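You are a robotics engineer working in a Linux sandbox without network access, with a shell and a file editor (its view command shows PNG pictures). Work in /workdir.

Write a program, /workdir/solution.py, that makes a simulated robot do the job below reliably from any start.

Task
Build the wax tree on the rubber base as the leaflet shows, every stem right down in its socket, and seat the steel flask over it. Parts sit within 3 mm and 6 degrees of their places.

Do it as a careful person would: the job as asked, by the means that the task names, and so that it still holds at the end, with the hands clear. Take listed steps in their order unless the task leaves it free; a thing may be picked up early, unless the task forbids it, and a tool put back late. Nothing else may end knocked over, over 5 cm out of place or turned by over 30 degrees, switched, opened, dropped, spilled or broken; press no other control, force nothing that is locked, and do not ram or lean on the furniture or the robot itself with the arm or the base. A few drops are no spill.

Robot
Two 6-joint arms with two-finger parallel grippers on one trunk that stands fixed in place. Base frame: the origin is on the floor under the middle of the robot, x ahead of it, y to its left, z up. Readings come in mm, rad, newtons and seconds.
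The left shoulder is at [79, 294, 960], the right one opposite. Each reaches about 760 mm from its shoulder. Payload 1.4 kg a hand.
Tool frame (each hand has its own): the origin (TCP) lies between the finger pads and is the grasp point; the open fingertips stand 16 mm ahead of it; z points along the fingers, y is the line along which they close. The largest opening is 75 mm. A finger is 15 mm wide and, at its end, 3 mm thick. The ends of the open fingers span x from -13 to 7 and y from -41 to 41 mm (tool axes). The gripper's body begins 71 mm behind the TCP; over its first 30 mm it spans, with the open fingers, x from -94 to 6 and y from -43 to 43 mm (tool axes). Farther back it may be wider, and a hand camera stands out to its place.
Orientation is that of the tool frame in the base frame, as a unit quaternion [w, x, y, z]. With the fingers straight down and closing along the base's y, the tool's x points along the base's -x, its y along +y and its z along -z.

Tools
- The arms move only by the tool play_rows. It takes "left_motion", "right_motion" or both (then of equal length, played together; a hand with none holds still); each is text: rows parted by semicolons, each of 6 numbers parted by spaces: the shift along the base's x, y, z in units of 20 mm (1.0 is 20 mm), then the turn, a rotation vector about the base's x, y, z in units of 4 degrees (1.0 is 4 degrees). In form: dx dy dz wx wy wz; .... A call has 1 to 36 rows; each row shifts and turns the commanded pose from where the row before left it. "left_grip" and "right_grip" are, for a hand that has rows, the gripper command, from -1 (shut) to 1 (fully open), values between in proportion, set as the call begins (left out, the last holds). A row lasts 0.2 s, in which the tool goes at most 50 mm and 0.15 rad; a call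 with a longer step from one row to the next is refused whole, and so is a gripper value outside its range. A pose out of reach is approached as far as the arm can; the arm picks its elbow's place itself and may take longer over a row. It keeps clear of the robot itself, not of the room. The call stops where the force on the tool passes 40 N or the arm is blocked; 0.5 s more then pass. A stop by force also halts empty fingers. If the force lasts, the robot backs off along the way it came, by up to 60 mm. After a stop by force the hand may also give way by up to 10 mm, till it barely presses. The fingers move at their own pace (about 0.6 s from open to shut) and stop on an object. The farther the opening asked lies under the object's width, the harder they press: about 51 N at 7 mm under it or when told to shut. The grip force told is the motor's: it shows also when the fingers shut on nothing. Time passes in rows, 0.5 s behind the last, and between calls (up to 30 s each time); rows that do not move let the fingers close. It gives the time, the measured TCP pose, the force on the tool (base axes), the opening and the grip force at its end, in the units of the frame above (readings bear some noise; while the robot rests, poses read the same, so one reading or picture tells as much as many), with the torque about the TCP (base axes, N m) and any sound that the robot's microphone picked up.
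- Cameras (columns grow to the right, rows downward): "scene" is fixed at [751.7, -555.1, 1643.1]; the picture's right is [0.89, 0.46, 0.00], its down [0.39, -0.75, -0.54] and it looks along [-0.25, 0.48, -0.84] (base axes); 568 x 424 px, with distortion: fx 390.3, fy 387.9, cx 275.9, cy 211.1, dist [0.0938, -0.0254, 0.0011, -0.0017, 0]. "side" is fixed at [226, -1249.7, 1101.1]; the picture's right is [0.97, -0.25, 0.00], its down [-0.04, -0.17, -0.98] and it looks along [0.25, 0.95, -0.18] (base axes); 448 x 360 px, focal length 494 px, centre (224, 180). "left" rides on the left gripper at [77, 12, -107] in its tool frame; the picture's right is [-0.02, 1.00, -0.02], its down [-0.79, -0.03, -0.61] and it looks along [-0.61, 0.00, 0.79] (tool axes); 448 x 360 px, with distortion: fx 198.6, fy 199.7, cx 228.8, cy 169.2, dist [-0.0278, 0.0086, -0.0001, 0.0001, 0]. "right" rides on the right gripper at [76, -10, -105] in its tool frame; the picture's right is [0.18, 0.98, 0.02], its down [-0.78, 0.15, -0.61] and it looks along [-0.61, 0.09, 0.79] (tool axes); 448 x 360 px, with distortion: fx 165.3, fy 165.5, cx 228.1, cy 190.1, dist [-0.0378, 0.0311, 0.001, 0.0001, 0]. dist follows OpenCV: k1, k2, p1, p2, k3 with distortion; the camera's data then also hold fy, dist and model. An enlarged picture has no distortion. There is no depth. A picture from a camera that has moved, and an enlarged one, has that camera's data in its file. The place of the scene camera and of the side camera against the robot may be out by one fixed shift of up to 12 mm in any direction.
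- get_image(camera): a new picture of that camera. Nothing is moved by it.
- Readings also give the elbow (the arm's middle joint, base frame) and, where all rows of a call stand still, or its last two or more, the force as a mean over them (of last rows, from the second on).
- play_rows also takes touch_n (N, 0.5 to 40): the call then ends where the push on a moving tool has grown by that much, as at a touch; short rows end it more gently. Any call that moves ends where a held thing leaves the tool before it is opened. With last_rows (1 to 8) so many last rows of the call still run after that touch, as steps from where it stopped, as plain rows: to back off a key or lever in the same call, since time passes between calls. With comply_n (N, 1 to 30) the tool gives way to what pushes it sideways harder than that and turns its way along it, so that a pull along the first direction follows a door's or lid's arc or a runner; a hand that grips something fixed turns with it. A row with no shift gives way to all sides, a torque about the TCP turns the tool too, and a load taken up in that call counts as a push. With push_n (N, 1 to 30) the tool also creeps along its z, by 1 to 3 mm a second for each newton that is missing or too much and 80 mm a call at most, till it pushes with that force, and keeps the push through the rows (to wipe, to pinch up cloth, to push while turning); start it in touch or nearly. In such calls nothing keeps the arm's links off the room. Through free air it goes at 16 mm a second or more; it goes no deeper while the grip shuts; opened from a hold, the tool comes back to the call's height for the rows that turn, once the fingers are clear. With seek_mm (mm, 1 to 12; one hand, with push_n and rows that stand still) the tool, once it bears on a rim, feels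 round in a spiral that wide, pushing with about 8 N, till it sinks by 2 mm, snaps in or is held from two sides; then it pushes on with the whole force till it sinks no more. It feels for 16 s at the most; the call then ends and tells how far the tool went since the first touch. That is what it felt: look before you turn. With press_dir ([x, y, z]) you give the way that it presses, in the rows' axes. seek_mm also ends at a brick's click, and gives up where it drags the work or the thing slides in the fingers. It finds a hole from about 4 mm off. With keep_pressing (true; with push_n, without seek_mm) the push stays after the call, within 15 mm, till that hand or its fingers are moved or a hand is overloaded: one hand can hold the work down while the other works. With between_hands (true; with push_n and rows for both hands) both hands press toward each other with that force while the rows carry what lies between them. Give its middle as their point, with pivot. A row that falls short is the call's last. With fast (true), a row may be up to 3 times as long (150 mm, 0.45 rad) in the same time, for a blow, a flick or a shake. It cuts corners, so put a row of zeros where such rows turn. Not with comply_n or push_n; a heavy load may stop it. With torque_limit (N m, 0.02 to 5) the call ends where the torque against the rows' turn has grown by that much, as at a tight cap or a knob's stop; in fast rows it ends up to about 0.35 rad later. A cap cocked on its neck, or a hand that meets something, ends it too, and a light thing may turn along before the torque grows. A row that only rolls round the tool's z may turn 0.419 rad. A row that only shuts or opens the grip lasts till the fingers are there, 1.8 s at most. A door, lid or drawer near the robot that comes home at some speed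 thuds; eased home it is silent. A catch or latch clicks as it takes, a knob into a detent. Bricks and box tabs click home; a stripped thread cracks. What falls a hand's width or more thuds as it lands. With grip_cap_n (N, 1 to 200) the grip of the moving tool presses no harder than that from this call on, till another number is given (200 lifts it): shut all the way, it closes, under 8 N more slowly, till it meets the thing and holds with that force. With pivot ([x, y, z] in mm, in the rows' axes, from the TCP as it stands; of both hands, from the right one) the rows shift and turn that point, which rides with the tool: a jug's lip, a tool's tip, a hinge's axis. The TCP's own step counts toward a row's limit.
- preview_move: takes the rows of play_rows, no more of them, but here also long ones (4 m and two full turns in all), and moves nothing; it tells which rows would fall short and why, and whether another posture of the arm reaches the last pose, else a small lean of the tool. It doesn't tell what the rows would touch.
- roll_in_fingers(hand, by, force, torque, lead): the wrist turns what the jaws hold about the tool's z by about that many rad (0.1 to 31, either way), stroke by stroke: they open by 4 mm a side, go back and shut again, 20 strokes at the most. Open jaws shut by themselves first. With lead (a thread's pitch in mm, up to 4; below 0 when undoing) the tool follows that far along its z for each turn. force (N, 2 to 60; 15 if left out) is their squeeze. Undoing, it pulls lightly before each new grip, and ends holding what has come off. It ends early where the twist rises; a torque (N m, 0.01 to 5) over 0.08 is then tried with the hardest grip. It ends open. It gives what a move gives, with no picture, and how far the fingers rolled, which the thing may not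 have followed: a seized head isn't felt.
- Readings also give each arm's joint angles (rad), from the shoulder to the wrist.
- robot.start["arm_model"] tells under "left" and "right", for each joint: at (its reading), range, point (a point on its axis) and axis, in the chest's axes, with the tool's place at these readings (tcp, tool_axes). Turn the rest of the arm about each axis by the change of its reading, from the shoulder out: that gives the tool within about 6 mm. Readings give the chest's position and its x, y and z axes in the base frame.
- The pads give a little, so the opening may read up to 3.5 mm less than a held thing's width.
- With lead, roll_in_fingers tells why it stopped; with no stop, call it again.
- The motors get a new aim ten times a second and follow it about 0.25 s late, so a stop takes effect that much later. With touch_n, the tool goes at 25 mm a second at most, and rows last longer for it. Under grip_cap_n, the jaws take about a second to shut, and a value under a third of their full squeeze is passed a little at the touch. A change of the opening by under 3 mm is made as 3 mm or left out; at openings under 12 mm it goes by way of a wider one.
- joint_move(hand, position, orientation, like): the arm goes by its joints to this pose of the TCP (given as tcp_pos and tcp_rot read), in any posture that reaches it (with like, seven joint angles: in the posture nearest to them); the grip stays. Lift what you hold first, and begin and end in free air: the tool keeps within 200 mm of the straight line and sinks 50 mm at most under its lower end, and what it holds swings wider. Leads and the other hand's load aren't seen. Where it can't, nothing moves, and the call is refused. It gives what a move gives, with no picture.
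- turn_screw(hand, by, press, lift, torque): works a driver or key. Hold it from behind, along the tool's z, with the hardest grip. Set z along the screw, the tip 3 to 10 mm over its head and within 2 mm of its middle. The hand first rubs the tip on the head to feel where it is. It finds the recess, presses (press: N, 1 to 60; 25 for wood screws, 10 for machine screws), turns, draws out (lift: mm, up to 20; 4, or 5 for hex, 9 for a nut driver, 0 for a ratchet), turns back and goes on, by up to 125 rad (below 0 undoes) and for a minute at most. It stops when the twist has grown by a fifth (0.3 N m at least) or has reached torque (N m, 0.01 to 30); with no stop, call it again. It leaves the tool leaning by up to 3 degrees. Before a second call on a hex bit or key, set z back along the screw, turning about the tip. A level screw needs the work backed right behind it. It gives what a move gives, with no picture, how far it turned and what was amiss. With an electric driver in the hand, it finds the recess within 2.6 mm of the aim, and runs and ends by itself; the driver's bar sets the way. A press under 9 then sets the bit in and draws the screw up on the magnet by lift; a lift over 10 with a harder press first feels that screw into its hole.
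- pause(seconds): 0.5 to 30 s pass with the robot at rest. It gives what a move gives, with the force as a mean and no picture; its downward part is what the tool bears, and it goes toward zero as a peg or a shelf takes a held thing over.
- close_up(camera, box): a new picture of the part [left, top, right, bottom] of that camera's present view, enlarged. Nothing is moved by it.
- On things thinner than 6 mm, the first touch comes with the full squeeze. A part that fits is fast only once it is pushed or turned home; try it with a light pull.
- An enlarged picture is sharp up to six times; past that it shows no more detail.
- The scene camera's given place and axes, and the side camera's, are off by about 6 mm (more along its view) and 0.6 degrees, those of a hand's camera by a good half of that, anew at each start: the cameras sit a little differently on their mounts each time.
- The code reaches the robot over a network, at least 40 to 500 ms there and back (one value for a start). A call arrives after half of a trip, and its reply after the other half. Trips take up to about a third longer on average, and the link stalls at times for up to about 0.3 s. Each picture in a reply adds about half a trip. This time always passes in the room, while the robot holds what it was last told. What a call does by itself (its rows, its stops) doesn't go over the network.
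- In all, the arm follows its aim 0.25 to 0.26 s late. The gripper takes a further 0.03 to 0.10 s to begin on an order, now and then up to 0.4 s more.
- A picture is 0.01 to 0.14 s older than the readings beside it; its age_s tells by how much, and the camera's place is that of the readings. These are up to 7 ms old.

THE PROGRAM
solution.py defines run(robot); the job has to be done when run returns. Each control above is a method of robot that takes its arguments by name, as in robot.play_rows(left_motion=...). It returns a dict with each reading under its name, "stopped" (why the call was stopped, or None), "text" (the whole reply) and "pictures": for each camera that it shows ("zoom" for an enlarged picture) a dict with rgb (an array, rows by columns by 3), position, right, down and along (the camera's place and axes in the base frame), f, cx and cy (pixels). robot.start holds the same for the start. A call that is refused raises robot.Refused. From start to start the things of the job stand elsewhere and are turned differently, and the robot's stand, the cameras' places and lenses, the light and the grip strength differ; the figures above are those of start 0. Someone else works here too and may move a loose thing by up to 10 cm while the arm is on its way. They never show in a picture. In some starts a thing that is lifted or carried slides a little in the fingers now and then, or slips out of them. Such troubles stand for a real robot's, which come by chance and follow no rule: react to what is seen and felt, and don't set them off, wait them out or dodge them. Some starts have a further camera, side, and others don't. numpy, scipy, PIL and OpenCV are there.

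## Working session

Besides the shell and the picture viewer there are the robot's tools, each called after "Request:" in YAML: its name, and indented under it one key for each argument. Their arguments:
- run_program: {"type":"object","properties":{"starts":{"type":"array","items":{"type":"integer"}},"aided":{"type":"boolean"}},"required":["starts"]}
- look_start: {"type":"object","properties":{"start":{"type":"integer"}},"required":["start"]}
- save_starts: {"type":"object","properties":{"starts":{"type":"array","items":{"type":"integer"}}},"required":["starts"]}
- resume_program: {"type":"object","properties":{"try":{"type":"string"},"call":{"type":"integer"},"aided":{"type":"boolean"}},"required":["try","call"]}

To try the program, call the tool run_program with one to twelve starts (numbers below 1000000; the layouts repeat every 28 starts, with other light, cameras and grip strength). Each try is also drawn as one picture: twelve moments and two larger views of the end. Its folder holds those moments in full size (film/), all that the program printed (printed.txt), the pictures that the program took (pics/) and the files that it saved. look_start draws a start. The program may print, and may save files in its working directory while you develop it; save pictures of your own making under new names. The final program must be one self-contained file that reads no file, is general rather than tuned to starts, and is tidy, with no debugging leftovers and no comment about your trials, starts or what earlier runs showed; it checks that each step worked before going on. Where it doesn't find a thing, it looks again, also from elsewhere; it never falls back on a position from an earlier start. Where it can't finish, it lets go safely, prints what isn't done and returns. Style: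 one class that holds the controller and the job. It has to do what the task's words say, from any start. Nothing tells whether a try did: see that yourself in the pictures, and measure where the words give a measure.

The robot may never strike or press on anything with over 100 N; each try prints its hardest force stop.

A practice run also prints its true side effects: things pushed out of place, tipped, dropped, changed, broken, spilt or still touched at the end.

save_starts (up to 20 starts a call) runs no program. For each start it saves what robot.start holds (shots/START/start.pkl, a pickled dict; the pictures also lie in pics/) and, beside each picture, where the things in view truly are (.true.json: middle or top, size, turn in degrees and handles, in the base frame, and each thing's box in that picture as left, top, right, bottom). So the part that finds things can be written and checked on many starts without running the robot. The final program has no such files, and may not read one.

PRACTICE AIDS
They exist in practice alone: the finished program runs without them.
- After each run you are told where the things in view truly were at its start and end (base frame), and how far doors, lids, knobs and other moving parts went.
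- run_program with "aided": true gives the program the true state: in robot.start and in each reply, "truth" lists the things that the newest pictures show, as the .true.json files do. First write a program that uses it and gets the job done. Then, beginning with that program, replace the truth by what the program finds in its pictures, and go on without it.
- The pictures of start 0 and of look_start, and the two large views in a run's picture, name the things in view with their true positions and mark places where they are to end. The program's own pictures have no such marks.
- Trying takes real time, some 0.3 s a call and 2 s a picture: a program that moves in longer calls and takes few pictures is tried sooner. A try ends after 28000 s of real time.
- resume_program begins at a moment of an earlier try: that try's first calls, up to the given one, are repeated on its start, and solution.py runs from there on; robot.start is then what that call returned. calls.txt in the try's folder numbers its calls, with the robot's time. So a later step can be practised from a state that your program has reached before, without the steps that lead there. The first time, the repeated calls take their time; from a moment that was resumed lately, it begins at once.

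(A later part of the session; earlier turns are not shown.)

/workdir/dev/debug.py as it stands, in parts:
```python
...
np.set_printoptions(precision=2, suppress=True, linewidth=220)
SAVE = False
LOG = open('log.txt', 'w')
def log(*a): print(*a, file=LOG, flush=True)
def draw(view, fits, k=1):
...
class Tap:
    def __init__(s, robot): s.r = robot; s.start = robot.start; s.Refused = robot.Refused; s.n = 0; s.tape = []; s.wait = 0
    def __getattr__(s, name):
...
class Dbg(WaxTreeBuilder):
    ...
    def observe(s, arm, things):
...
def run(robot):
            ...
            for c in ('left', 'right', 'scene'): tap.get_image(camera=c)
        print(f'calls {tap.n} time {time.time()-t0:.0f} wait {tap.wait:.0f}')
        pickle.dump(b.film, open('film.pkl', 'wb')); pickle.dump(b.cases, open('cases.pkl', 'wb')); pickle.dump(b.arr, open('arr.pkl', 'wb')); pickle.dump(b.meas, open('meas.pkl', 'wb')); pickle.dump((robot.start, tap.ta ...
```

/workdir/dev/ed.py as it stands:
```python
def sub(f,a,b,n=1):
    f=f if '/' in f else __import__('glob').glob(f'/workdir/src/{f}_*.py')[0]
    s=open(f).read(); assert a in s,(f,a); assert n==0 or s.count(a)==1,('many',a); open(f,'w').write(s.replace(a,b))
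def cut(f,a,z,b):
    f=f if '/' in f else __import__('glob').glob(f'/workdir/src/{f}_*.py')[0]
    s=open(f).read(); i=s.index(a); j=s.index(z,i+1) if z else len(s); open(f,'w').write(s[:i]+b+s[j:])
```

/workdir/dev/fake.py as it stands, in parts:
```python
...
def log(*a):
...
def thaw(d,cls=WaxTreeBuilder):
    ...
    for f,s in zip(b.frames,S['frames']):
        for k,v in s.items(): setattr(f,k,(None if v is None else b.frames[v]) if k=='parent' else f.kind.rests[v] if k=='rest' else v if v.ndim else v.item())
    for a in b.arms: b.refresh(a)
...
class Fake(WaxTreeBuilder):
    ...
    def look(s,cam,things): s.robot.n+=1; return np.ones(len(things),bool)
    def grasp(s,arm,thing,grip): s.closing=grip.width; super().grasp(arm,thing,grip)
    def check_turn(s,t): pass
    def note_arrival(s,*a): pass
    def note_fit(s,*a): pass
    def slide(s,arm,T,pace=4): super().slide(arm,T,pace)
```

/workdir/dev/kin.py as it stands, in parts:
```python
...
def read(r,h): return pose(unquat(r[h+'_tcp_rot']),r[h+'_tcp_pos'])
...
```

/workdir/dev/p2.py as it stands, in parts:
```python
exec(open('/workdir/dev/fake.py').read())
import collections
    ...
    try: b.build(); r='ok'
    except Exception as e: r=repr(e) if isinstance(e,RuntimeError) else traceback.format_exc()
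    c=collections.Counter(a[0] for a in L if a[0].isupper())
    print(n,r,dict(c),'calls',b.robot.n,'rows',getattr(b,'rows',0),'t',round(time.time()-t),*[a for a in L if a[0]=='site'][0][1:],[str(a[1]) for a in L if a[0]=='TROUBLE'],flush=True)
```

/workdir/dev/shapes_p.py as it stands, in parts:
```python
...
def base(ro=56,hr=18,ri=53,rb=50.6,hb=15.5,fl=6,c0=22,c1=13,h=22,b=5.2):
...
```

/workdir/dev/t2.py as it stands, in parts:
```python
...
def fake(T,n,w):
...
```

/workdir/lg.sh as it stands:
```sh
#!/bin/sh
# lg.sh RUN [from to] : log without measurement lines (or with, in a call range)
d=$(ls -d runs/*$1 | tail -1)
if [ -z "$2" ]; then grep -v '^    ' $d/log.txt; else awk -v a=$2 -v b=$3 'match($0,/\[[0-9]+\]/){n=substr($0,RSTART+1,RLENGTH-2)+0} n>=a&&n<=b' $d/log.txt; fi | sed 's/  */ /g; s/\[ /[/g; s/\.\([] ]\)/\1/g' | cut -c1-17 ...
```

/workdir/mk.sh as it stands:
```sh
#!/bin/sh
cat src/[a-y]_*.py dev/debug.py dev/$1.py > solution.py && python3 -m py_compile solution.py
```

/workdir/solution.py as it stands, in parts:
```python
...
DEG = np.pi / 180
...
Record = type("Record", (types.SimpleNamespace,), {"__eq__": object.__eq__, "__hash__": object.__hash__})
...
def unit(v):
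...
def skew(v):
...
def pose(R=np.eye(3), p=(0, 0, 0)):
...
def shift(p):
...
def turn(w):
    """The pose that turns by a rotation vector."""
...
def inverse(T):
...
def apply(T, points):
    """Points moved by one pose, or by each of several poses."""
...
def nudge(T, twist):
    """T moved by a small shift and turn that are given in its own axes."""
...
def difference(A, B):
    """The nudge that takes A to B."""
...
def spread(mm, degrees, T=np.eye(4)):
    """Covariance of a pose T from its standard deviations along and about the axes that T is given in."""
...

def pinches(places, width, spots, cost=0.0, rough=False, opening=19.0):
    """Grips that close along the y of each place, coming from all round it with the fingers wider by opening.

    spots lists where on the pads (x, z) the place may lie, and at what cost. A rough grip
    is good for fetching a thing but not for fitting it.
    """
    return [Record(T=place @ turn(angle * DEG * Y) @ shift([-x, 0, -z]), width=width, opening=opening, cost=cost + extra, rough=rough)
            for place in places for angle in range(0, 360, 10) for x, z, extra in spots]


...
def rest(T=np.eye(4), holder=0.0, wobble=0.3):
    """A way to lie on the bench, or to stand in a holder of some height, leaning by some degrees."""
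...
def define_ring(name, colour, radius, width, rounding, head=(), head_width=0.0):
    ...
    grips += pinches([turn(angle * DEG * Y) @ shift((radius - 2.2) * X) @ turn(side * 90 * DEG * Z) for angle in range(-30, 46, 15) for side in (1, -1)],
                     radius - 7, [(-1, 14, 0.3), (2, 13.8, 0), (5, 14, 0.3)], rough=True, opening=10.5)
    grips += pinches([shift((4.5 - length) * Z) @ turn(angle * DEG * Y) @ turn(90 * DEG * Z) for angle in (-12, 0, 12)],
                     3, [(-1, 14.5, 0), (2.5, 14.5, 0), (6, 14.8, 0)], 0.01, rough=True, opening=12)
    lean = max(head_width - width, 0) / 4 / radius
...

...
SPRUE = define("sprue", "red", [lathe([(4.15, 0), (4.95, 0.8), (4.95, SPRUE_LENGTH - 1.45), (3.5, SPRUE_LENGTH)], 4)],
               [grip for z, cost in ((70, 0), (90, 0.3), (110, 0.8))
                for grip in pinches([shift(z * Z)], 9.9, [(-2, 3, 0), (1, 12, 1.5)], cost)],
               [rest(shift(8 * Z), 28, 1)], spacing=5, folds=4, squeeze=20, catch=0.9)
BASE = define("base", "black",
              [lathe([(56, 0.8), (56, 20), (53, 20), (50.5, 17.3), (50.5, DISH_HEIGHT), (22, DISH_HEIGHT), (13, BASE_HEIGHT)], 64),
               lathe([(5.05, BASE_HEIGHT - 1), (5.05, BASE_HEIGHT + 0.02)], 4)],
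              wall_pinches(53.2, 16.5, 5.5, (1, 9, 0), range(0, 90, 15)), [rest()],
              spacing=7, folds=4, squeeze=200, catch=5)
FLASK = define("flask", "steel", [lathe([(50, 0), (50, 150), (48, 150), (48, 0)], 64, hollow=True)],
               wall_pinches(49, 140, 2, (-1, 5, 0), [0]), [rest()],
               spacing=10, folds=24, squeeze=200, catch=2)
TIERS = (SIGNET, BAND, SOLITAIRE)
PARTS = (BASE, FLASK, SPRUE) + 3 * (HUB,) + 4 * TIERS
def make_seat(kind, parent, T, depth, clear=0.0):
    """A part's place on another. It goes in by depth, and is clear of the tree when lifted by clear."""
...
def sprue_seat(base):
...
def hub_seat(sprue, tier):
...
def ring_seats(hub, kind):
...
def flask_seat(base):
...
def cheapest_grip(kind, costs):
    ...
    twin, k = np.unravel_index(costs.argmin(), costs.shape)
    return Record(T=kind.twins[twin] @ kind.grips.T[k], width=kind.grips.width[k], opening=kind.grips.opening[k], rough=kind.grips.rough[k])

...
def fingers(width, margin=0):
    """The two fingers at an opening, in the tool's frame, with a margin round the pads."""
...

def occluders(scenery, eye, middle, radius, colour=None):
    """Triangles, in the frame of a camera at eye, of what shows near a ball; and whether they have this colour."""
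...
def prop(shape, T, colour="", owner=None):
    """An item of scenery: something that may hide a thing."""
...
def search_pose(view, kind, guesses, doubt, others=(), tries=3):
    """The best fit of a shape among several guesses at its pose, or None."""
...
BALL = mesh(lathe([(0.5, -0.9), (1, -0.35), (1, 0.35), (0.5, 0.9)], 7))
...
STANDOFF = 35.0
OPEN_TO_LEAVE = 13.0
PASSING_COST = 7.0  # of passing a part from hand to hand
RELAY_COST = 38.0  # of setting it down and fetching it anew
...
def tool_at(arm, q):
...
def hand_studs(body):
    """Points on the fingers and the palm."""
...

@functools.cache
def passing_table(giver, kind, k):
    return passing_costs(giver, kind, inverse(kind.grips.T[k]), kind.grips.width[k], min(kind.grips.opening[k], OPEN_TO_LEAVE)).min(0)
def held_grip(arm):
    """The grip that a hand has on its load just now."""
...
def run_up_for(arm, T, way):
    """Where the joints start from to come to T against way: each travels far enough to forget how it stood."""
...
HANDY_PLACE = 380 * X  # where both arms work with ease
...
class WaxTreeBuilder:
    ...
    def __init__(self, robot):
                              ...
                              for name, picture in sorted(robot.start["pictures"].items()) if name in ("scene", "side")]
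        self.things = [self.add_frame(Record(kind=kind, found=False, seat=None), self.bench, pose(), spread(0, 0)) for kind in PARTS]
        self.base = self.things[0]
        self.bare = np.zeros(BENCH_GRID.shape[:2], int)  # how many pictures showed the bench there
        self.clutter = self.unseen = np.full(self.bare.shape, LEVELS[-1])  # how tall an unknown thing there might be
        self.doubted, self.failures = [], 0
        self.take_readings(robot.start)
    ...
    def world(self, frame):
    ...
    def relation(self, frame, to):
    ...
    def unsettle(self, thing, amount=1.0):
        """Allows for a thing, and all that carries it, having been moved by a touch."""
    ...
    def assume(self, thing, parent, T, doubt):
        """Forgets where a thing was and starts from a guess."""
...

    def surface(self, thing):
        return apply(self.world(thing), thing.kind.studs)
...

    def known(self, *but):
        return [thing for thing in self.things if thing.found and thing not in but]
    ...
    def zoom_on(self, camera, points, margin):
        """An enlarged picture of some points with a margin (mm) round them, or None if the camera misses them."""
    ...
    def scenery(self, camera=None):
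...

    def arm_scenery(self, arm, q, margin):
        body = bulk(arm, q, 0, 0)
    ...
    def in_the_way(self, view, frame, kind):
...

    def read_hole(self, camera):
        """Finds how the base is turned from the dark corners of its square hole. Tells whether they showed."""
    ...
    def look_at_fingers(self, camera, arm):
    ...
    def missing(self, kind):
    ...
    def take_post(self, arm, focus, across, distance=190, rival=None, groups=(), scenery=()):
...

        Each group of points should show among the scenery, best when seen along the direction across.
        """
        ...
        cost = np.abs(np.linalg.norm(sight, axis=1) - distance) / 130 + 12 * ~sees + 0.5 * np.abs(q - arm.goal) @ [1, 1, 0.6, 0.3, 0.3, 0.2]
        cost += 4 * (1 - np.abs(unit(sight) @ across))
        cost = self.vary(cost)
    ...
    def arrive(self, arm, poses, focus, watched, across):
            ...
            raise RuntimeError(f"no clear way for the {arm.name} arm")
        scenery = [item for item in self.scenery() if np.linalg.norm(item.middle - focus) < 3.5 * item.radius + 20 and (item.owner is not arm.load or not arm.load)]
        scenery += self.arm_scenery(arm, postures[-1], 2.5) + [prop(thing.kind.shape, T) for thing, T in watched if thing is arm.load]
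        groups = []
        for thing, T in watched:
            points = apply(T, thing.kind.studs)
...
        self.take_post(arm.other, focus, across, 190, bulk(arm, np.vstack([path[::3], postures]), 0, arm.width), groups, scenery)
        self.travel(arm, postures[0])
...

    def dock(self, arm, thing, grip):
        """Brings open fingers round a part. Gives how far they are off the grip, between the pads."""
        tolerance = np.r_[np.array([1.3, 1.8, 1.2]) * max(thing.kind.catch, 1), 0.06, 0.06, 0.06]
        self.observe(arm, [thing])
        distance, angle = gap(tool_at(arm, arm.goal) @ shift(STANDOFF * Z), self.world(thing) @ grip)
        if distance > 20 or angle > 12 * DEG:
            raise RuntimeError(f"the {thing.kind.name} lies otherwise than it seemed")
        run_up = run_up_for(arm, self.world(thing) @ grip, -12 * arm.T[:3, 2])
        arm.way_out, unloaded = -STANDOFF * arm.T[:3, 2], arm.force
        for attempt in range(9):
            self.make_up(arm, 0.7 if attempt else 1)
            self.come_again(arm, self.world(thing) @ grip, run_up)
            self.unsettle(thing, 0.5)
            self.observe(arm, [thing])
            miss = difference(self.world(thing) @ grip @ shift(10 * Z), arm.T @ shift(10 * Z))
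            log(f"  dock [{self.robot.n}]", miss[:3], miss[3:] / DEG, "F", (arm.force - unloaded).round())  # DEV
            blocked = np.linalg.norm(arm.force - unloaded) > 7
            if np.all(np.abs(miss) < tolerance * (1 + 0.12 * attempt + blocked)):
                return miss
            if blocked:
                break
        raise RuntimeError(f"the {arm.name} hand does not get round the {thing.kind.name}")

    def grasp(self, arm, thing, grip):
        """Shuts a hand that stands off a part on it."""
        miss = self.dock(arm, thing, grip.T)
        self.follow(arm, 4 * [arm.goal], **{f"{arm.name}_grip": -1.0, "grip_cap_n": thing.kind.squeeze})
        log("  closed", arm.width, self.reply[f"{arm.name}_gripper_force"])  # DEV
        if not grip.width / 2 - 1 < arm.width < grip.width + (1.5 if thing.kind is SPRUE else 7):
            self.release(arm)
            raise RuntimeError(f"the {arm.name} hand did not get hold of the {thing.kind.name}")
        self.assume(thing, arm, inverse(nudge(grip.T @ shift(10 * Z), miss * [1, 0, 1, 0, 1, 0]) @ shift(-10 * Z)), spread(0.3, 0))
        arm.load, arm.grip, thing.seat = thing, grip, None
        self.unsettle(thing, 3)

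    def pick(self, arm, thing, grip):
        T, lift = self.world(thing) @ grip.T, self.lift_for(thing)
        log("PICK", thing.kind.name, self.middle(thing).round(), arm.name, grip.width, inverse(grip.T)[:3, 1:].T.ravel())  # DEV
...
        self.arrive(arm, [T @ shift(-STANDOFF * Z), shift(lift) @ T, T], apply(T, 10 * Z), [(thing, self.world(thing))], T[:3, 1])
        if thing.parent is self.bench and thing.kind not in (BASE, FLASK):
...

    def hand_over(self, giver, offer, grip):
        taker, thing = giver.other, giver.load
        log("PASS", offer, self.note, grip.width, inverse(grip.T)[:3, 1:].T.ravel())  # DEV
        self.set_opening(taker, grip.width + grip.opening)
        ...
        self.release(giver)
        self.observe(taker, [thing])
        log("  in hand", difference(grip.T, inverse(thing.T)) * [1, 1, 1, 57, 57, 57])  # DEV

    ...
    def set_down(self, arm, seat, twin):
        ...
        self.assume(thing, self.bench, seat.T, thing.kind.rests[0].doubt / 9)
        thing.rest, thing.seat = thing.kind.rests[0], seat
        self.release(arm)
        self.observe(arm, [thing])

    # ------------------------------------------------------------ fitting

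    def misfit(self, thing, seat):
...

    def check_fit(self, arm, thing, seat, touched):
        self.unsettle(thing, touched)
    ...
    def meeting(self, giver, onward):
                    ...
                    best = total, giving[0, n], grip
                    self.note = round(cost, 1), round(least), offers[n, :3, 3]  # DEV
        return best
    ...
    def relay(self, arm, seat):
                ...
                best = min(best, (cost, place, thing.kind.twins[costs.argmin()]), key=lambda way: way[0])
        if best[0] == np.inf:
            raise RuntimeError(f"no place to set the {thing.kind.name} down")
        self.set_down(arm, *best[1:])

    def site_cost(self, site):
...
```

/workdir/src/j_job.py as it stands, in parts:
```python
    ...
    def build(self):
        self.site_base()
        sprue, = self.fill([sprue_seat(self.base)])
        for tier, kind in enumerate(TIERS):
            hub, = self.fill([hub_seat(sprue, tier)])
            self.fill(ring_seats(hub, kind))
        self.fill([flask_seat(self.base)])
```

```bash
cd /workdir; ./lg.sh 025_start8 | sed -n '/INSERT sprue/,/PICK signet/p' | grep '^ fit' | cut -c1-60 | tr '\n' ';'; python3 - <<'EOF'
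exec(open('/workdir/dev/ed.py').read())
# seats are the same objects each time
for n in ('sprue_seat','hub_seat','ring_seats','flask_seat'): sub('b',f'def {n}(',f'@functools.cache\ndef {n}(')
sub('g','cost += 4 * (1 - np.abs(unit(sight) @ across))','cost += 4 * (1 - np.linalg.norm(unit(sight) @ np.atleast_2d(across).T, axis=1))')
sub('g','best when seen along the direction across.','best when seen along across: a direction, or the axes of a plane.')
sub('h','''        scenery = [item for item in self.scenery() if np.linalg.norm(item.middle - focus) < 3.5 * item.radius + 20 and (item.owner is not arm.load or not arm.load)]
        scenery += self.arm_scenery''','''        scenery = self.scenery_round(focus) + self.arm_scenery''')
sub('h','''        groups = []
        for thing, T in watched:
            points = apply(T, thing.kind.studs)
            groups.append(points[np.argsort(np.linalg.norm(points - focus, axis=1))[np.arange(9) ** 2]])
''','''        groups = [nearest_few(apply(T, thing.kind.studs), focus) for thing, T in watched]
''')
sub('c','''def occluders(''','''def nearest_few(points, focus):
    return points[np.argsort(np.linalg.norm(points - focus, axis=1))[np.arange(9) ** 2]]


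def occluders(''')
sub('f','''    def arm_scenery(''','''    def scenery_round(self, focus):
        """What may hide a point on the bench or on the tree; small parts that are farther off count as balls."""
        items = [item for item in self.scenery() if not item.owner or item.owner.parent not in self.arms]
        return [item if item.radius > 30 or np.linalg.norm(item.middle - focus) < 70 else prop(BALL, pose(0.8 * item.radius * np.eye(3), item.middle))
                for item in items]

    def arm_scenery(''')
cut('h','    def dock(','    def hand_over','''    def dock(self, arm, thing, grip):
        """Brings open fingers round a part. Gives how far they are off the grip, between the pads.

        For a rough grip they are lined up over the part and then lowered.
        """
        def off_by(height):
            self.unsettle(thing, 0.5)
            self.observe(arm, [thing])
            miss = difference(shift(height * Z) @ self.world(thing) @ grip.T @ shift(10 * Z), arm.T @ shift(10 * Z))
            log(f"  dock [{self.robot.n}]", height, miss[:3].round(1), (miss[3:] / DEG).round(), "F", arm.force.round())  # DEV
            return miss

        tolerance = np.r_[np.array([1.3, 1.8, 1.3]) * max(thing.kind.catch, 1), np.full(3, 0.1 if grip.rough else 0.06)]
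        if np.any(np.abs(off_by(0) + STANDOFF * np.eye(6)[2]) > [20, 20, 20, 0.2, 0.2, 0.2]):
            raise RuntimeError(f"the {thing.kind.name} lies otherwise than it seemed")
        hover, back = (9, Z) if grip.rough else (0, -arm.T[:3, 2])
        run_up, unloaded = run_up_for(arm, self.world(thing) @ grip.T, 12 * back), arm.force
        arm.way_out = STANDOFF * back
        self.make_up(arm, 1)
        for attempt in range(10):
            self.come_again(arm, shift(hover * Z) @ self.world(thing) @ grip.T, run_up)
            miss, push = off_by(hover), (arm.force - unloaded) @ back
            if np.all(np.abs(miss) < tolerance * (1 + 0.12 * attempt + (push > 6))):
                if hover:
                    self.slide(arm, shift(-(hover + grip.press + arm.T[2, :3] @ miss[:3]) * Z) @ tool_at(arm, arm.goal), 2)
                    miss = off_by(0)
                if not hover or np.all(np.abs(miss) < tolerance * [2, 1.6, 2 + grip.press, 2, 2, 2]):
                    return miss
            elif push > 8:
                break
            else:
                self.make_up(arm, 0.7)
        raise RuntimeError(f"the {arm.name} hand does not get round the {thing.kind.name}")

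    def grasp(self, arm, thing, grip):
        """Shuts a hand that stands off a part on it."""
        miss, arm.grip = self.dock(arm, thing, grip), grip
        self.follow(arm, 4 * [arm.goal], **{f"{arm.name}_grip": -1.0, "grip_cap_n": thing.kind.squeeze})
        log("  closed", arm.width, self.reply[f"{arm.name}_gripper_force"])  # DEV
        if not 0.35 * grip.width < arm.width < grip.width + (1.5 if thing.kind is SPRUE else 7):
            self.release(arm)
            raise RuntimeError(f"the {arm.name} hand did not get hold of the {thing.kind.name}")
        self.assume(thing, arm, inverse(nudge(grip.T @ shift(10 * Z), miss * [1, 0, 1, 0, 1, 0]) @ shift(-10 * Z)), spread(0.3, 4 * grip.rough))
        arm.load, thing.seat, thing.seated = thing, None, False
        self.unsettle(thing, 3)

    def pick(self, arm, thing, grip):
        T, lift = self.world(thing) @ grip.T, self.lift_for(thing)
        log("PICK", thing.kind.name, self.middle(thing).round(), arm.name, round(grip.width, 1), inverse(grip.T)[:3, 2:].T.ravel().round(1), "pitch", round(np.arcsin(min(-T[2, 2], 1)) / DEG))  # DEV
        self.set_opening(arm, grip.width + grip.opening)
        sight = T[:3, :3] @ unit(arm.mount[:3, 3])
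        self.arrive(arm, [T @ shift(-STANDOFF * Z), shift(lift) @ T, T], apply(T, 10 * Z), [(thing, self.world(thing))], skew(sight))
        if thing.parent is self.bench and thing.kind not in (BASE, FLASK):
            self.check_turn(thing)
        self.grasp(arm, thing, grip)
        arm.way_out = lift
        self.back_out(arm)
        self.observe(arm, [thing])
        self.make_up(arm, 0.8)
        log("  in hand", (difference(grip.T, inverse(thing.T)) * [1, 1, 1, 57, 57, 57]).round(1))  # DEV

''')
sub('h','''log("PASS", offer, self.note, grip.width, inverse(grip.T)[:3, 1:].T.ravel())''','''log("PASS", *self.note, grip.width, inverse(grip.T)[:3, 2:].T.ravel().round(1))''')
sub('h','''        self.observe(taker, [thing])
        log("  in hand", difference(grip.T, inverse(thing.T)) * [1, 1, 1, 57, 57, 57])''','''        self.observe(taker, [thing])
        log("  in hand", (difference(grip.T, inverse(thing.T)) * [1, 1, 1, 57, 57, 57]).round(1))''')
sub('i','offers[n, :3, 3]  # DEV','offers[n, :3, 3].round()  # DEV')
sub('b','rough=False, opening=19.0):','rough=False, opening=19.0, press=0.0):')
sub('b','''    is good for fetching a thing but not for fitting it.
''','''    is good for fetching a thing but not for fitting it; it is aimed lower by press, to touch the bench.
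''')
sub('b','cost=cost + extra, rough=rough)','cost=cost + extra, rough=rough, press=press)')
sub('b','0.01, rough=True, opening=12)','rough=True, opening=12, press=1.5)')
sub('b','(5, 14, 0.3)], rough=True','(5, 14.5, 0.3), (7.8, 13.6, 2)], rough=True')
cut('b','    return Record(T=kind.twins[twin]','\n\n\n','''    return Record(**{key: column[k] for key, column in vars(kind.grips).items()} | {"T": kind.twins[twin] @ kind.grips.T[k]})''')
sub('b','[rest(shift(8 * Z), 28, 1)]','[rest(shift(4.95 * Z) @ turn(90 * DEG * X) @ shift(-60 * Z)), rest(shift(8 * Z), 28, 1)]')
sub('e','found=False, seat=None)','found=False, seat=None, seated=False)')
sub('h','''        thing.rest, thing.seat = thing.kind.rests[0], seat
''','''        thing.rest, thing.seat, thing.seated = thing.kind.rests[0], seat, thing is self.base
''')
sub('h','''        self.release(arm)
        self.check_fit(arm, thing, seat, 2)
''','''        self.release(arm)
        self.check_fit(arm, thing, seat, 2)
        thing.seated = self.sits_well(thing)
''')
sub('h','''    def check_fit(self''','''    def sits_well(self, thing):
        miss = self.misfit(thing, thing.seat)
        return miss.aside < 2.8 and miss.height < 2.5 and (thing.kind is FLASK or miss.twist < 4.5 * DEG)

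    def check_fit(self''')
sub('h','''    # ------------------------------------------------------------ fitting
''','''    def put_aside(self, arm):
        """Lets what a hand holds go just over a free place of the bench, however it may come to lie."""
        thing, body = arm.load, self.body(arm)
        low = min(self.surface(thing)[:, 2].min(), hand_studs(body)[..., 2].min() - 3) - self.bench.T[2, 3]
        middle = self.middle(thing) * [1, 1, 0]
        poses = np.array([shift(spot + (2 - low) * Z) @ turn(yaw * Z) @ shift(-middle) @ arm.T
                          for spot in self.free_spots(thing, 8) for yaw in np.arange(0, 360, 15) * DEG])
        costs = self.grip_costs(arm, poses, arm.width, 0, 25 * Z, OPEN_TO_LEAVE, self.obstacles())
        log("ASIDE", thing.kind.name, costs.min())  # DEV
        if costs.min() == np.inf:
            self.travel(arm, arm.home)
            raise RuntimeError(f"no place to put the {thing.kind.name}")
        T = poses[self.vary(costs).argmin()]
        self.arrive(arm, [shift(25 * Z) @ T, T], T[:3, 3], [], Z)
        self.slide(arm, T, 3)
        self.lose(thing)
        self.release(arm)

    # ------------------------------------------------------------ fitting
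''')
sub('e','''    def surface(self''','''    def lose(self, thing):
        thing.found, thing.seat, thing.seated = False, None, False
        for arm in self.arms:
            arm.load = None if arm.load is thing else arm.load

    def surface(self''')
sub('e','''    def known(self''','''    def carried_by(self, frame):
        """The parts that sit on a frame, and those that sit on them."""
        return [part for thing in self.known() if thing.parent is frame for part in [thing] + self.carried_by(thing)]

    def known(self''')
cut('f','    def check_turn(','    def read_hole','''    def best_pose(self, thing, poses, marks):
        """Which of some poses of a part explains best how both hands' cameras show some parts. The first is preferred."""
        points, scores = np.vstack([self.surface(mark) for mark in marks]), np.zeros(len(poses))
        views = [self.zoom_on(arm.camera, points, 20) for arm in self.arms]
        for view, mark, (k, thing.T) in itertools.product(filter(None, views), marks, enumerate(poses)):
            kind = mark.rest.seen if mark.parent is self.bench else mark.kind
            fit = search_pose(view, kind, [self.relation(mark, view.camera)[0]], spread(5, 4), self.in_the_way(view, mark, mark.kind))
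            scores[k] += fit.quality + fit.share if fit else 0
        thing.T = poses[0]
        log("  turn", scores[0].round(2), scores.argmax(), scores.max().round(2), np.median(scores).round(2))  # DEV
        return poses[scores.argmax() if scores.max() > scores[0] + 0.1 else 0]

    def check_turn(self, thing):
        """Tries all turns of a part on the bench; the base is judged by the tree that it carries."""
        spot, tree = shift(thing.T[:3, 3]), self.carried_by(thing)[-5:]
        poses = [spot @ turn(yaw * Z) @ inverse(spot) @ thing.T for yaw in (np.arange(0, 360, 10) * DEG if tree else thing.rest.yaws)]
        best = self.best_pose(thing, poses, tree or [thing])
        if best is not poses[0]:
            self.assume(thing, self.bench, best, thing.rest.doubt)

    def find_in_hand(self, arm):
        """Tries where a part may have slid to in the fingers. Tells whether it is seen there."""
        thing, pads = arm.load, shift(10 * Z)
        best = self.best_pose(thing, [pads @ turn(angle * DEG * Y) @ inverse(pads) @ thing.T for angle in (0, -12, 12, -24, 24, -36, 36)], [thing])
        self.assume(thing, arm, best, spread((5, 1, 5), (3, 8, 3), best))
        return any([self.look(watcher.camera, [thing])[0] for watcher in (arm, arm.other)])

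''')
sub('i','''        if best[0] == np.inf:
            raise RuntimeError(f"no place to set the {thing.kind.name} down")
        self.set_down(arm, *best[1:])
''','''        if best[0] < np.inf:
            self.set_down(arm, *best[1:])
        else:
            self.put_aside(arm)
''')
open('/workdir/src/j_job.py','w').write('''
    # ------------------------------------------------------------ finding the parts

    def go_home(self, arm):
        if np.any(arm.goal != arm.home):
            self.travel(arm, arm.home)

    def tour(self, thorough):
        """Searches the bench with the hands' cameras from several places; unless thorough, only till all parts are found."""
        for (aside, slant), (arm, side) in itertools.product(((300, 0.3), (50, 0.8)), zip(self.arms, (1, -1))):
            if not arm.load and (thorough or len(self.known()) < len(self.things)):
                ahead = np.mean([HANDY_PLACE] + [self.middle(thing) for thing in self.known()], axis=0)[0]
                with contextlib.suppress(RuntimeError):
                    self.take_post(arm, self.bench.T[:3, 3] + [ahead, side * aside, 0], unit(np.array([-0.25, side * slant, 1])), 330)
                    self.scan(arm.camera)
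                    self.go_home(arm)

    def survey(self):
        """Gets to know the arms, the parts and the free room on the bench."""
        self.scan(self.fixed_cameras[0])
        for arm in self.arms:
            self.look_at_fingers(arm.camera, arm)
            self.scan(arm.camera)
            self.measure_friction(arm)
            self.set_opening(arm, 20)
            self.look_at_fingers(arm.camera, arm)
        self.tour(True)
        log("missing", [thing.kind.name for thing in self.things if not thing.found])  # DEV

    def search(self, kind):
        """Looks for a missing part from where the hands are, then with all cameras and from other places."""
        log("SEARCH", kind.name)  # DEV
        for arm in self.arms:
            if self.missing(kind):
                self.scan(arm.camera)
        for arm in self.arms * bool(self.missing(kind)):
            with contextlib.suppress(RuntimeError):
                self.go_home(arm)
        for camera in self.fixed_cameras + [arm.camera for arm in self.arms]:
            if self.missing(kind):
                self.scan(camera)
        if self.missing(kind):
            self.tour(False)

    def find_base(self):
        """Finds where the base is and how it is turned."""
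        if not self.base.found:
            self.search(BASE)
        for arm in sorted(self.arms, key=lambda arm: np.linalg.norm(arm.foot - self.middle(self.base))) * self.base.found:
            if not arm.load:
                tree = self.carried_by(self.base)
                self.go_home(arm.other)
                self.take_post(arm, self.middle(self.base), unit(Z - 0.6 * X * bool(tree)), 230 if tree else 190)
                if tree:
                    self.check_turn(self.base)
                if self.look(arm.camera, [self.base] + tree)[0] if tree else self.read_hole(arm.camera):
                    self.base.checked = True
                    return
        self.lose(self.base)
        raise RuntimeError("the base is not to be seen")

    def check_tree(self, things):
        """Looks at parts of the tree from several sides, and notes whether they sit well. One that never shows is missing."""
        for arm in self.arms * 2:
            if things and not arm.load:
                focus = np.mean([self.middle(thing) for thing in things], axis=0)
                self.go_home(arm.other)
                self.take_post(arm, focus, unit(Z + self.random.normal(0, 1, 3) * [1, 1, 0]), 190, None,
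                               [nearest_few(self.surface(thing), self.middle(thing) + 30 * Z) for thing in things], self.scenery_round(focus))
                self.unsettle(self.base, 3)
                self.look(arm.camera, [self.base])
                for thing in [thing for thing in things if self.look(arm.camera, [thing.parent, thing])[1]]:
                    thing.seated = self.sits_well(thing)
                    things.remove(thing)
        for thing in things:
            if not self.carried_by(thing):
                self.lose(thing)

    # ------------------------------------------------------------ the job

    def occupant(self, seat):
        return next((thing for thing in self.things if thing.seat is seat and thing.seated), None)

    def steps(self):
        """The leaflet's steps, each as the seats that it fills."""
        yield [sprue_seat(self.base)]
        sprue = self.occupant(sprue_seat(self.base))
        for tier, kind in enumerate(TIERS):
            yield [hub_seat(sprue, tier)]
            yield ring_seats(self.occupant(hub_seat(sprue, tier)), kind)
        yield [flask_seat(self.base)]

    def open_seats(self):
        """What is left of the first step that is not done."""
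        return next(filter(None, ([seat for seat in seats if not self.occupant(seat)] for seats in self.steps())), [])

    def choose_site(self):
        """A place for the base where the hands get at all sides of the tree, or None if they do where it is."""
        sites = [self.bench_seat(BASE, spot, yaw * DEG) for spot in self.free_spots(self.base, 6) for yaw in range(0, 90, 15)]
        costs = [self.site_cost(make_seat(BASE, self.bench, self.base.T, 0)) - 5] + [self.site_cost(site) for site in sites]
        log("site", self.base.T[:2, 3].round(), round(costs[0] + 5), round(min(costs[1:], default=0)))  # DEV
        return ([None] + sites)[np.argmin(costs)]

    def fetch(self, seats):
        """Picks up a part for one of some seats, the hardest seat first."""
        kind = seats[0].kind
        things = [thing for thing in self.known() if thing.kind is kind and not thing.seated]
        things = [thing for thing in things if thing.seat in seats] or things
        if not things:
            self.search(kind)
            raise RuntimeError(f"a {kind.name} was missing")
        fitting = [self.seat_costs(seat) for seat in seats]
        ways = [self.ways_to_fit(thing, self.world(thing), self.lift_for(thing), fitting) for thing in things]
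        costs = np.minimum([[way[0] for way in row] for row in ways], 1000)
        log("costs", costs.min(1).round(), costs.min(0).round())  # DEV
        i, j = min(zip(*linear_sum_assignment(costs)), key=lambda pair: costs[pair] - 2 * min(50, *map(np.min, fitting[pair[1]].values())))
        if costs[i, j] == 1000:
            raise RuntimeError(f"no hand can take the {kind.name}")
        things[i].bound_for = seats[j]
        self.pick(ways[i][j][1], things[i], ways[i][j][2])

    def deliver(self, arm):
        """Takes what a hand holds a step nearer to its seat: into it, into the other hand or to a better place."""
        kind, seat = arm.load.kind, arm.load.bound_for
        onward = self.seat_costs(seat)[arm.other]
        direct = self.vary(self.fitting_costs(arm, seat, held_grip(arm)))
        passing = self.meeting(arm, onward) if kind in TIERS and direct.min() > PASSING_COST + onward.min() + 4 else (np.inf,)
        log("  direct", direct.min().round(1), "passing", round(passing[0], 1))  # DEV
        if min(direct.min(), passing[0]) > RELAY_COST + 10:
            self.relay(arm, seat)
        elif passing[0] < direct.min():
            self.hand_over(arm, *passing[1:])
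        elif seat.parent is self.bench:
            self.set_down(arm, seat, kind.twins[direct.argmin()])
        else:
            self.insert(arm, seat, kind.twins[direct.argmin()])

    def recover(self):
        """After a step has failed: gets the hands clear, and finds out what has become of the parts in question."""
        for arm in self.arms:
            self.back_out(arm)
        for arm in self.arms:
            if arm.load and not self.find_in_hand(arm):
                if arm.width < 0.35 * arm.grip.width:
                    self.lose(arm.load)
                else:
                    self.put_aside(arm)
        doubted, self.doubted = self.doubted, []
        for thing in doubted:
            if thing.parent is self.bench:
                self.lose(thing)
            elif thing.parent in self.things:
                self.find_base()
                self.check_tree([thing])

    def next_step(self):
        carrier = next((arm for arm in self.arms if arm.load), None)
        self.base.checked &= self.base.found
        if not self.base.checked:
            self.find_base()
        elif carrier and (carrier.load is self.base or carrier.load.bound_for in self.open_seats()):
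            self.deliver(carrier)
        elif carrier:
            self.put_aside(carrier)
        elif self.base.seated or self.carried_by(self.base) or not (site := self.choose_site()):
            self.fetch(self.open_seats())
        else:
            self.fetch([site])

    def build(self):
        """Works through the leaflet till it is done, or till step after step has brought nothing."""
        most = idle = 0
        while self.open_seats() and idle < 25:
            self.checkpoint()  # DEV
            try:
                if self.troubled:
                    self.recover()
                self.troubled = False
                self.next_step()
            except RuntimeError as trouble:
                log(f"TROUBLE [{self.robot.n}]", trouble)  # DEV
                self.troubled, self.failures = True, self.failures + 1
            done = sum(thing.seated for thing in self.things)
            idle, self.failures = (0, 0) if done > most else (idle + 1, self.failures)
            most = max(most, done)
''')
sub('e','self.doubted, self.failures = [], 0','self.doubted, self.troubled, self.failures = [], False, 0')
sub('e','''        self.base = self.things[0]
''','''        self.base = self.things[0]
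        self.base.checked = False
''')
sub('dev/fake.py','''    def check_turn(s,t): pass
''','''    def check_turn(s,t): pass
    def read_hole(s,c): return True
    def find_in_hand(s,a): return True
    def checkpoint(s):
        if s.failures>2: raise KeyError('gave up')
''')
sub('dev/fake.py',"f.kind.rests[v] if k=='rest'","f.kind.rests[1 if f.kind is SPRUE else v] if k=='rest'")
sub('dev/p2.py','isinstance(e,RuntimeError)','isinstance(e,KeyError)')
sub('dev/p2.py',"[str(a[1]) for a in L if a[0]=='TROUBLE']","{str(a[1]) for a in L if a[0].startswith('TROUBLE')}")
sub('dev/p2.py',"Counter(a[0] for","Counter(a[0].split()[0] for")
sub('dev/debug.py','''    def note_fit(''','''    def checkpoint(s):
        os.makedirs('ck', exist_ok=True); open(f'ck/{s.robot.n}.pkl', 'wb').write(dump_state(s)); log(f'  ck [{s.robot.n}]')
        if s.failures > MAXFAIL: raise KeyError('gave up')
    def note_fit(''')
sub('dev/debug.py','SAVE = False\n','SAVE = False\nMAXFAIL = 4\n'+'''import io, zlib, base64
def shared():
    S = {}
    for k in set(PARTS):
        S[k.name] = k
        for i, r in enumerate(k.rests): S[k.name, i] = r
    return S
def seat_table(things):
    return [sprue_seat(things[0]), flask_seat(things[0])]+[hub_seat(things[2], i) for i in range(3)]+[x for h in things[3:6] for k in TIERS for x in ring_seats(h, k)]
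def dump_state(b):
    ids = {id(v): k for k, v in shared().items()}; ids.update({id(a.lookouts): 'none' for a in b.arms}); ids[id(Record)] = 'Record'; f = io.BytesIO()
    class P(pickle.Pickler):
        def persistent_id(_, o): return ids.get(id(o))
    P(f).dump(({k: v for k, v in vars(b).items() if k not in ('robot', 'film', 'meas', 'arr', 'cases', 'last_fit', 'pending')}, seat_table(b.things))); return zlib.compress(f.getvalue())
def load_state(b, data):
    S = shared() | {'none': None, 'Record': Record}; L = [a.lookouts for a in b.arms]
    class U(pickle.Unpickler):
        def persistent_load(_, k): return S[k]
    V, old = U(io.BytesIO(zlib.decompress(data))).load(); fresh = b.frames; vars(b).update(V); new = dict(zip(old, seat_table(b.things)))
    for f, g in zip(b.frames, fresh):
        for k, v in vars(g).items(): vars(f).setdefault(k, v)
    for a, l in zip(b.arms, L): a.lookouts = l
    for t in b.things:
        for k in ('seat', 'bound_for'):
            if getattr(t, k, None) in new: setattr(t, k, new[getattr(t, k)])
''')
sub('dev/debug.py',"print(f'calls {tap.n} time","print('seated', sum(t.seated for t in b.things[1:]), f'calls {tap.n} time")
EOF
cat > dev/x6.py <<'EOF'
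def main(b):
    b.survey(); b.build()
    for a in b.arms*2:
        with contextlib.suppress(RuntimeError): b.go_home(a)
EOF
cat > rs.sh <<'EOF'
#!/bin/sh
# rs.sh RUN CALL [python statements] : solution.py that resumes from a checkpoint
d=$(ls -d runs/*$1 | tail -1)
python3 - "$d" "$2" "${3:-b.build()}" > dev/xr.py <<'PY'
import sys,base64
print(f"def main(b):\n    load_state(b,base64.b64decode(STATE)); b.robot.n={sys.argv[2]}\n    {sys.argv[3]}")
print('STATE=',base64.b64encode(open(f'{sys.argv[1]}/ck/{sys.argv[2]}.pkl','rb').read()))
import pickle,zlib,numpy as np
st=pickle.load(open(sys.argv[1]+'/tape.pkl','rb'))[0]
for p in st['pictures'].values(): p['rgb']=np.zeros_like(p['rgb'])
print('START=pickle.loads(zlib.decompress(base64.b64decode(',base64.b64encode(zlib.compress(pickle.dumps(st))),')))')
PY
./mk.sh xr
EOF
chmod +x rs.sh
python3 - <<'EOF'
exec(open('/workdir/dev/ed.py').read())
sub('dev/debug.py',"s.start = robot.start;","s.start = globals().get('START', robot.start);")
sub('dev/debug.py',"pickle.dump((robot.start, tap.tape)","pickle.dump((tap.start, tap.tape)")
open('/workdir/dev/fake.py','a').write('''_d=open('/workdir/dev/debug.py').read(); exec(_d[_d.index('import io, zlib'):_d.index('LOG = open')])
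def restore(run,n=None,cls=None):
    d=sorted(glob.glob(f'/workdir/runs/*{run}'))[-1]; N=sorted(int(f[:-4]) for f in os.listdir(d+'/ck')); n=N[0] if n is None else max(k for k in N if k<=n)
    b=(cls or Fake)(Record(start=pickle.load(open(d+'/tape.pkl','rb'))[0],n=n,Refused=KeyError)); load_state(b,open(f'{d}/ck/{n}.pkl','rb').read()); return b
''')
EOF
export OMP_NUM_THREADS=1 OPENBLAS_NUM_THREADS=1; ./mk.sh x6; echo; python3 dev/p2.py 6 & python3 dev/p2.py 18; wait
```

```text
 fit [155] [-0.7 -0.2 35.2] [-0.2 0.1 -0.4] F [0 0 -0] lag [; fit [158] [0.9 -0.1 19.4] [-0.4 -0.8 -0 ] F [-0 0 1] lag [-; fit [161] [-0.4 -2.1 18.1] [-0.3 -0.2 0.1] F [-1 -1 -0] lag; fit [164] [0 -1.2 18.2] [0 -0.3 -0.2] F [0 0 1] lag [0.2 -1; fit [167] [0.6 0.9 17 ] [0 -0.1 0.2] F [-0 0 1] lag [-0.5 0; fit [170] [0.5 -1.1 15.6] [-0.2 -0 -0.1] F [-0 1 1] lag [-0; fit [173] [-0.2 1.1 19.3] [0.2 0.2 -0 ] F [0 0 1] lag [-0 0; fit [176] [-0.2 1.1 19.3] [-0.1 0.1 -0 ] F [0 0 1] lag [0.2; fit [179] [-0.3 0.3 17.8] [0.1 -0 0.2] F [-0 1 1] lag [0.3 ; fit [182] [0 -0 10.3] [-0 0.2 0.3] F [-1 0 0] lag [-0.4 0.1; fit [185] [-0.2 0 -0.5] [0.1 0.4 0.3] F [-1 -1 2] lag [-0.2; fit [190] [-0.1 -0.2 -0.7] [0 0.2 0.1] F [-0 -0 -1] lag [-0; fit [212] [-7.8 -1.6 133 ] [-1.1 0.8 -0.5] F [-1 -0 1] lag ; fit [215] [2.6 0.3 106.2] [0.5 0 0.8] F [0 0 1] lag [0.4 2.; fit [218] [0.5 0.7 106.7] [-0.1 -0.1 0.6] F [1 1 -0] lag [0; fit [221] [0.3 0.5 101.6] [-0.5 -0.3 1.3] F [1 -0 2] lag [-; fit [224] [0.3 1.5 96.9] [0.1 -0.1 0.9] F [-1 1 0] lag [0.8; fit [227] [0.2 0.1 78.4] [-0.3 -0 1.2] F [-0 -0 1] lag [-1.; fit [230] [0.3 -1.5 61.4] [-0.9 -0.6 1 ] F [1 -1 1] lag [-2; fit [233] [0.1 -1 45.6] [-1 0 -0.8] F [-2 0 1] lag [-3.3 0.; fit [236] [-0.5 -1.5 29.9] [-1.5 0.1 0.2] F [0 -0 1] lag [-; fit [239] [-0.4 -1 12.8] [-0.6 -0.2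 0.6] F [-1 2 2] lag [-3; fit [242] [-0.5 -1.9 0.5] [-0.4 -0.1 0.7] F [-0 1 2] lag [-; fit [247] [-0.2 0.3 -1.7] [-0.8 0.5 0.8] F [0 -2 -0] lag [3;
18 KeyError('gave up') {'PICK': 7, 'SET': 2, 'INSERT': 5, 'PASS': 3, 'TROUBLE': 3} calls 277 rows 1701 t 29 [497. -93.] 49 23 {'no hand can take the signet ring'}
6 ok {'PICK': 19, 'SET': 2, 'INSERT': 17, 'PASS': 4} calls 679 rows 4005 t 44 [497.  40.] 39 24 set()
```

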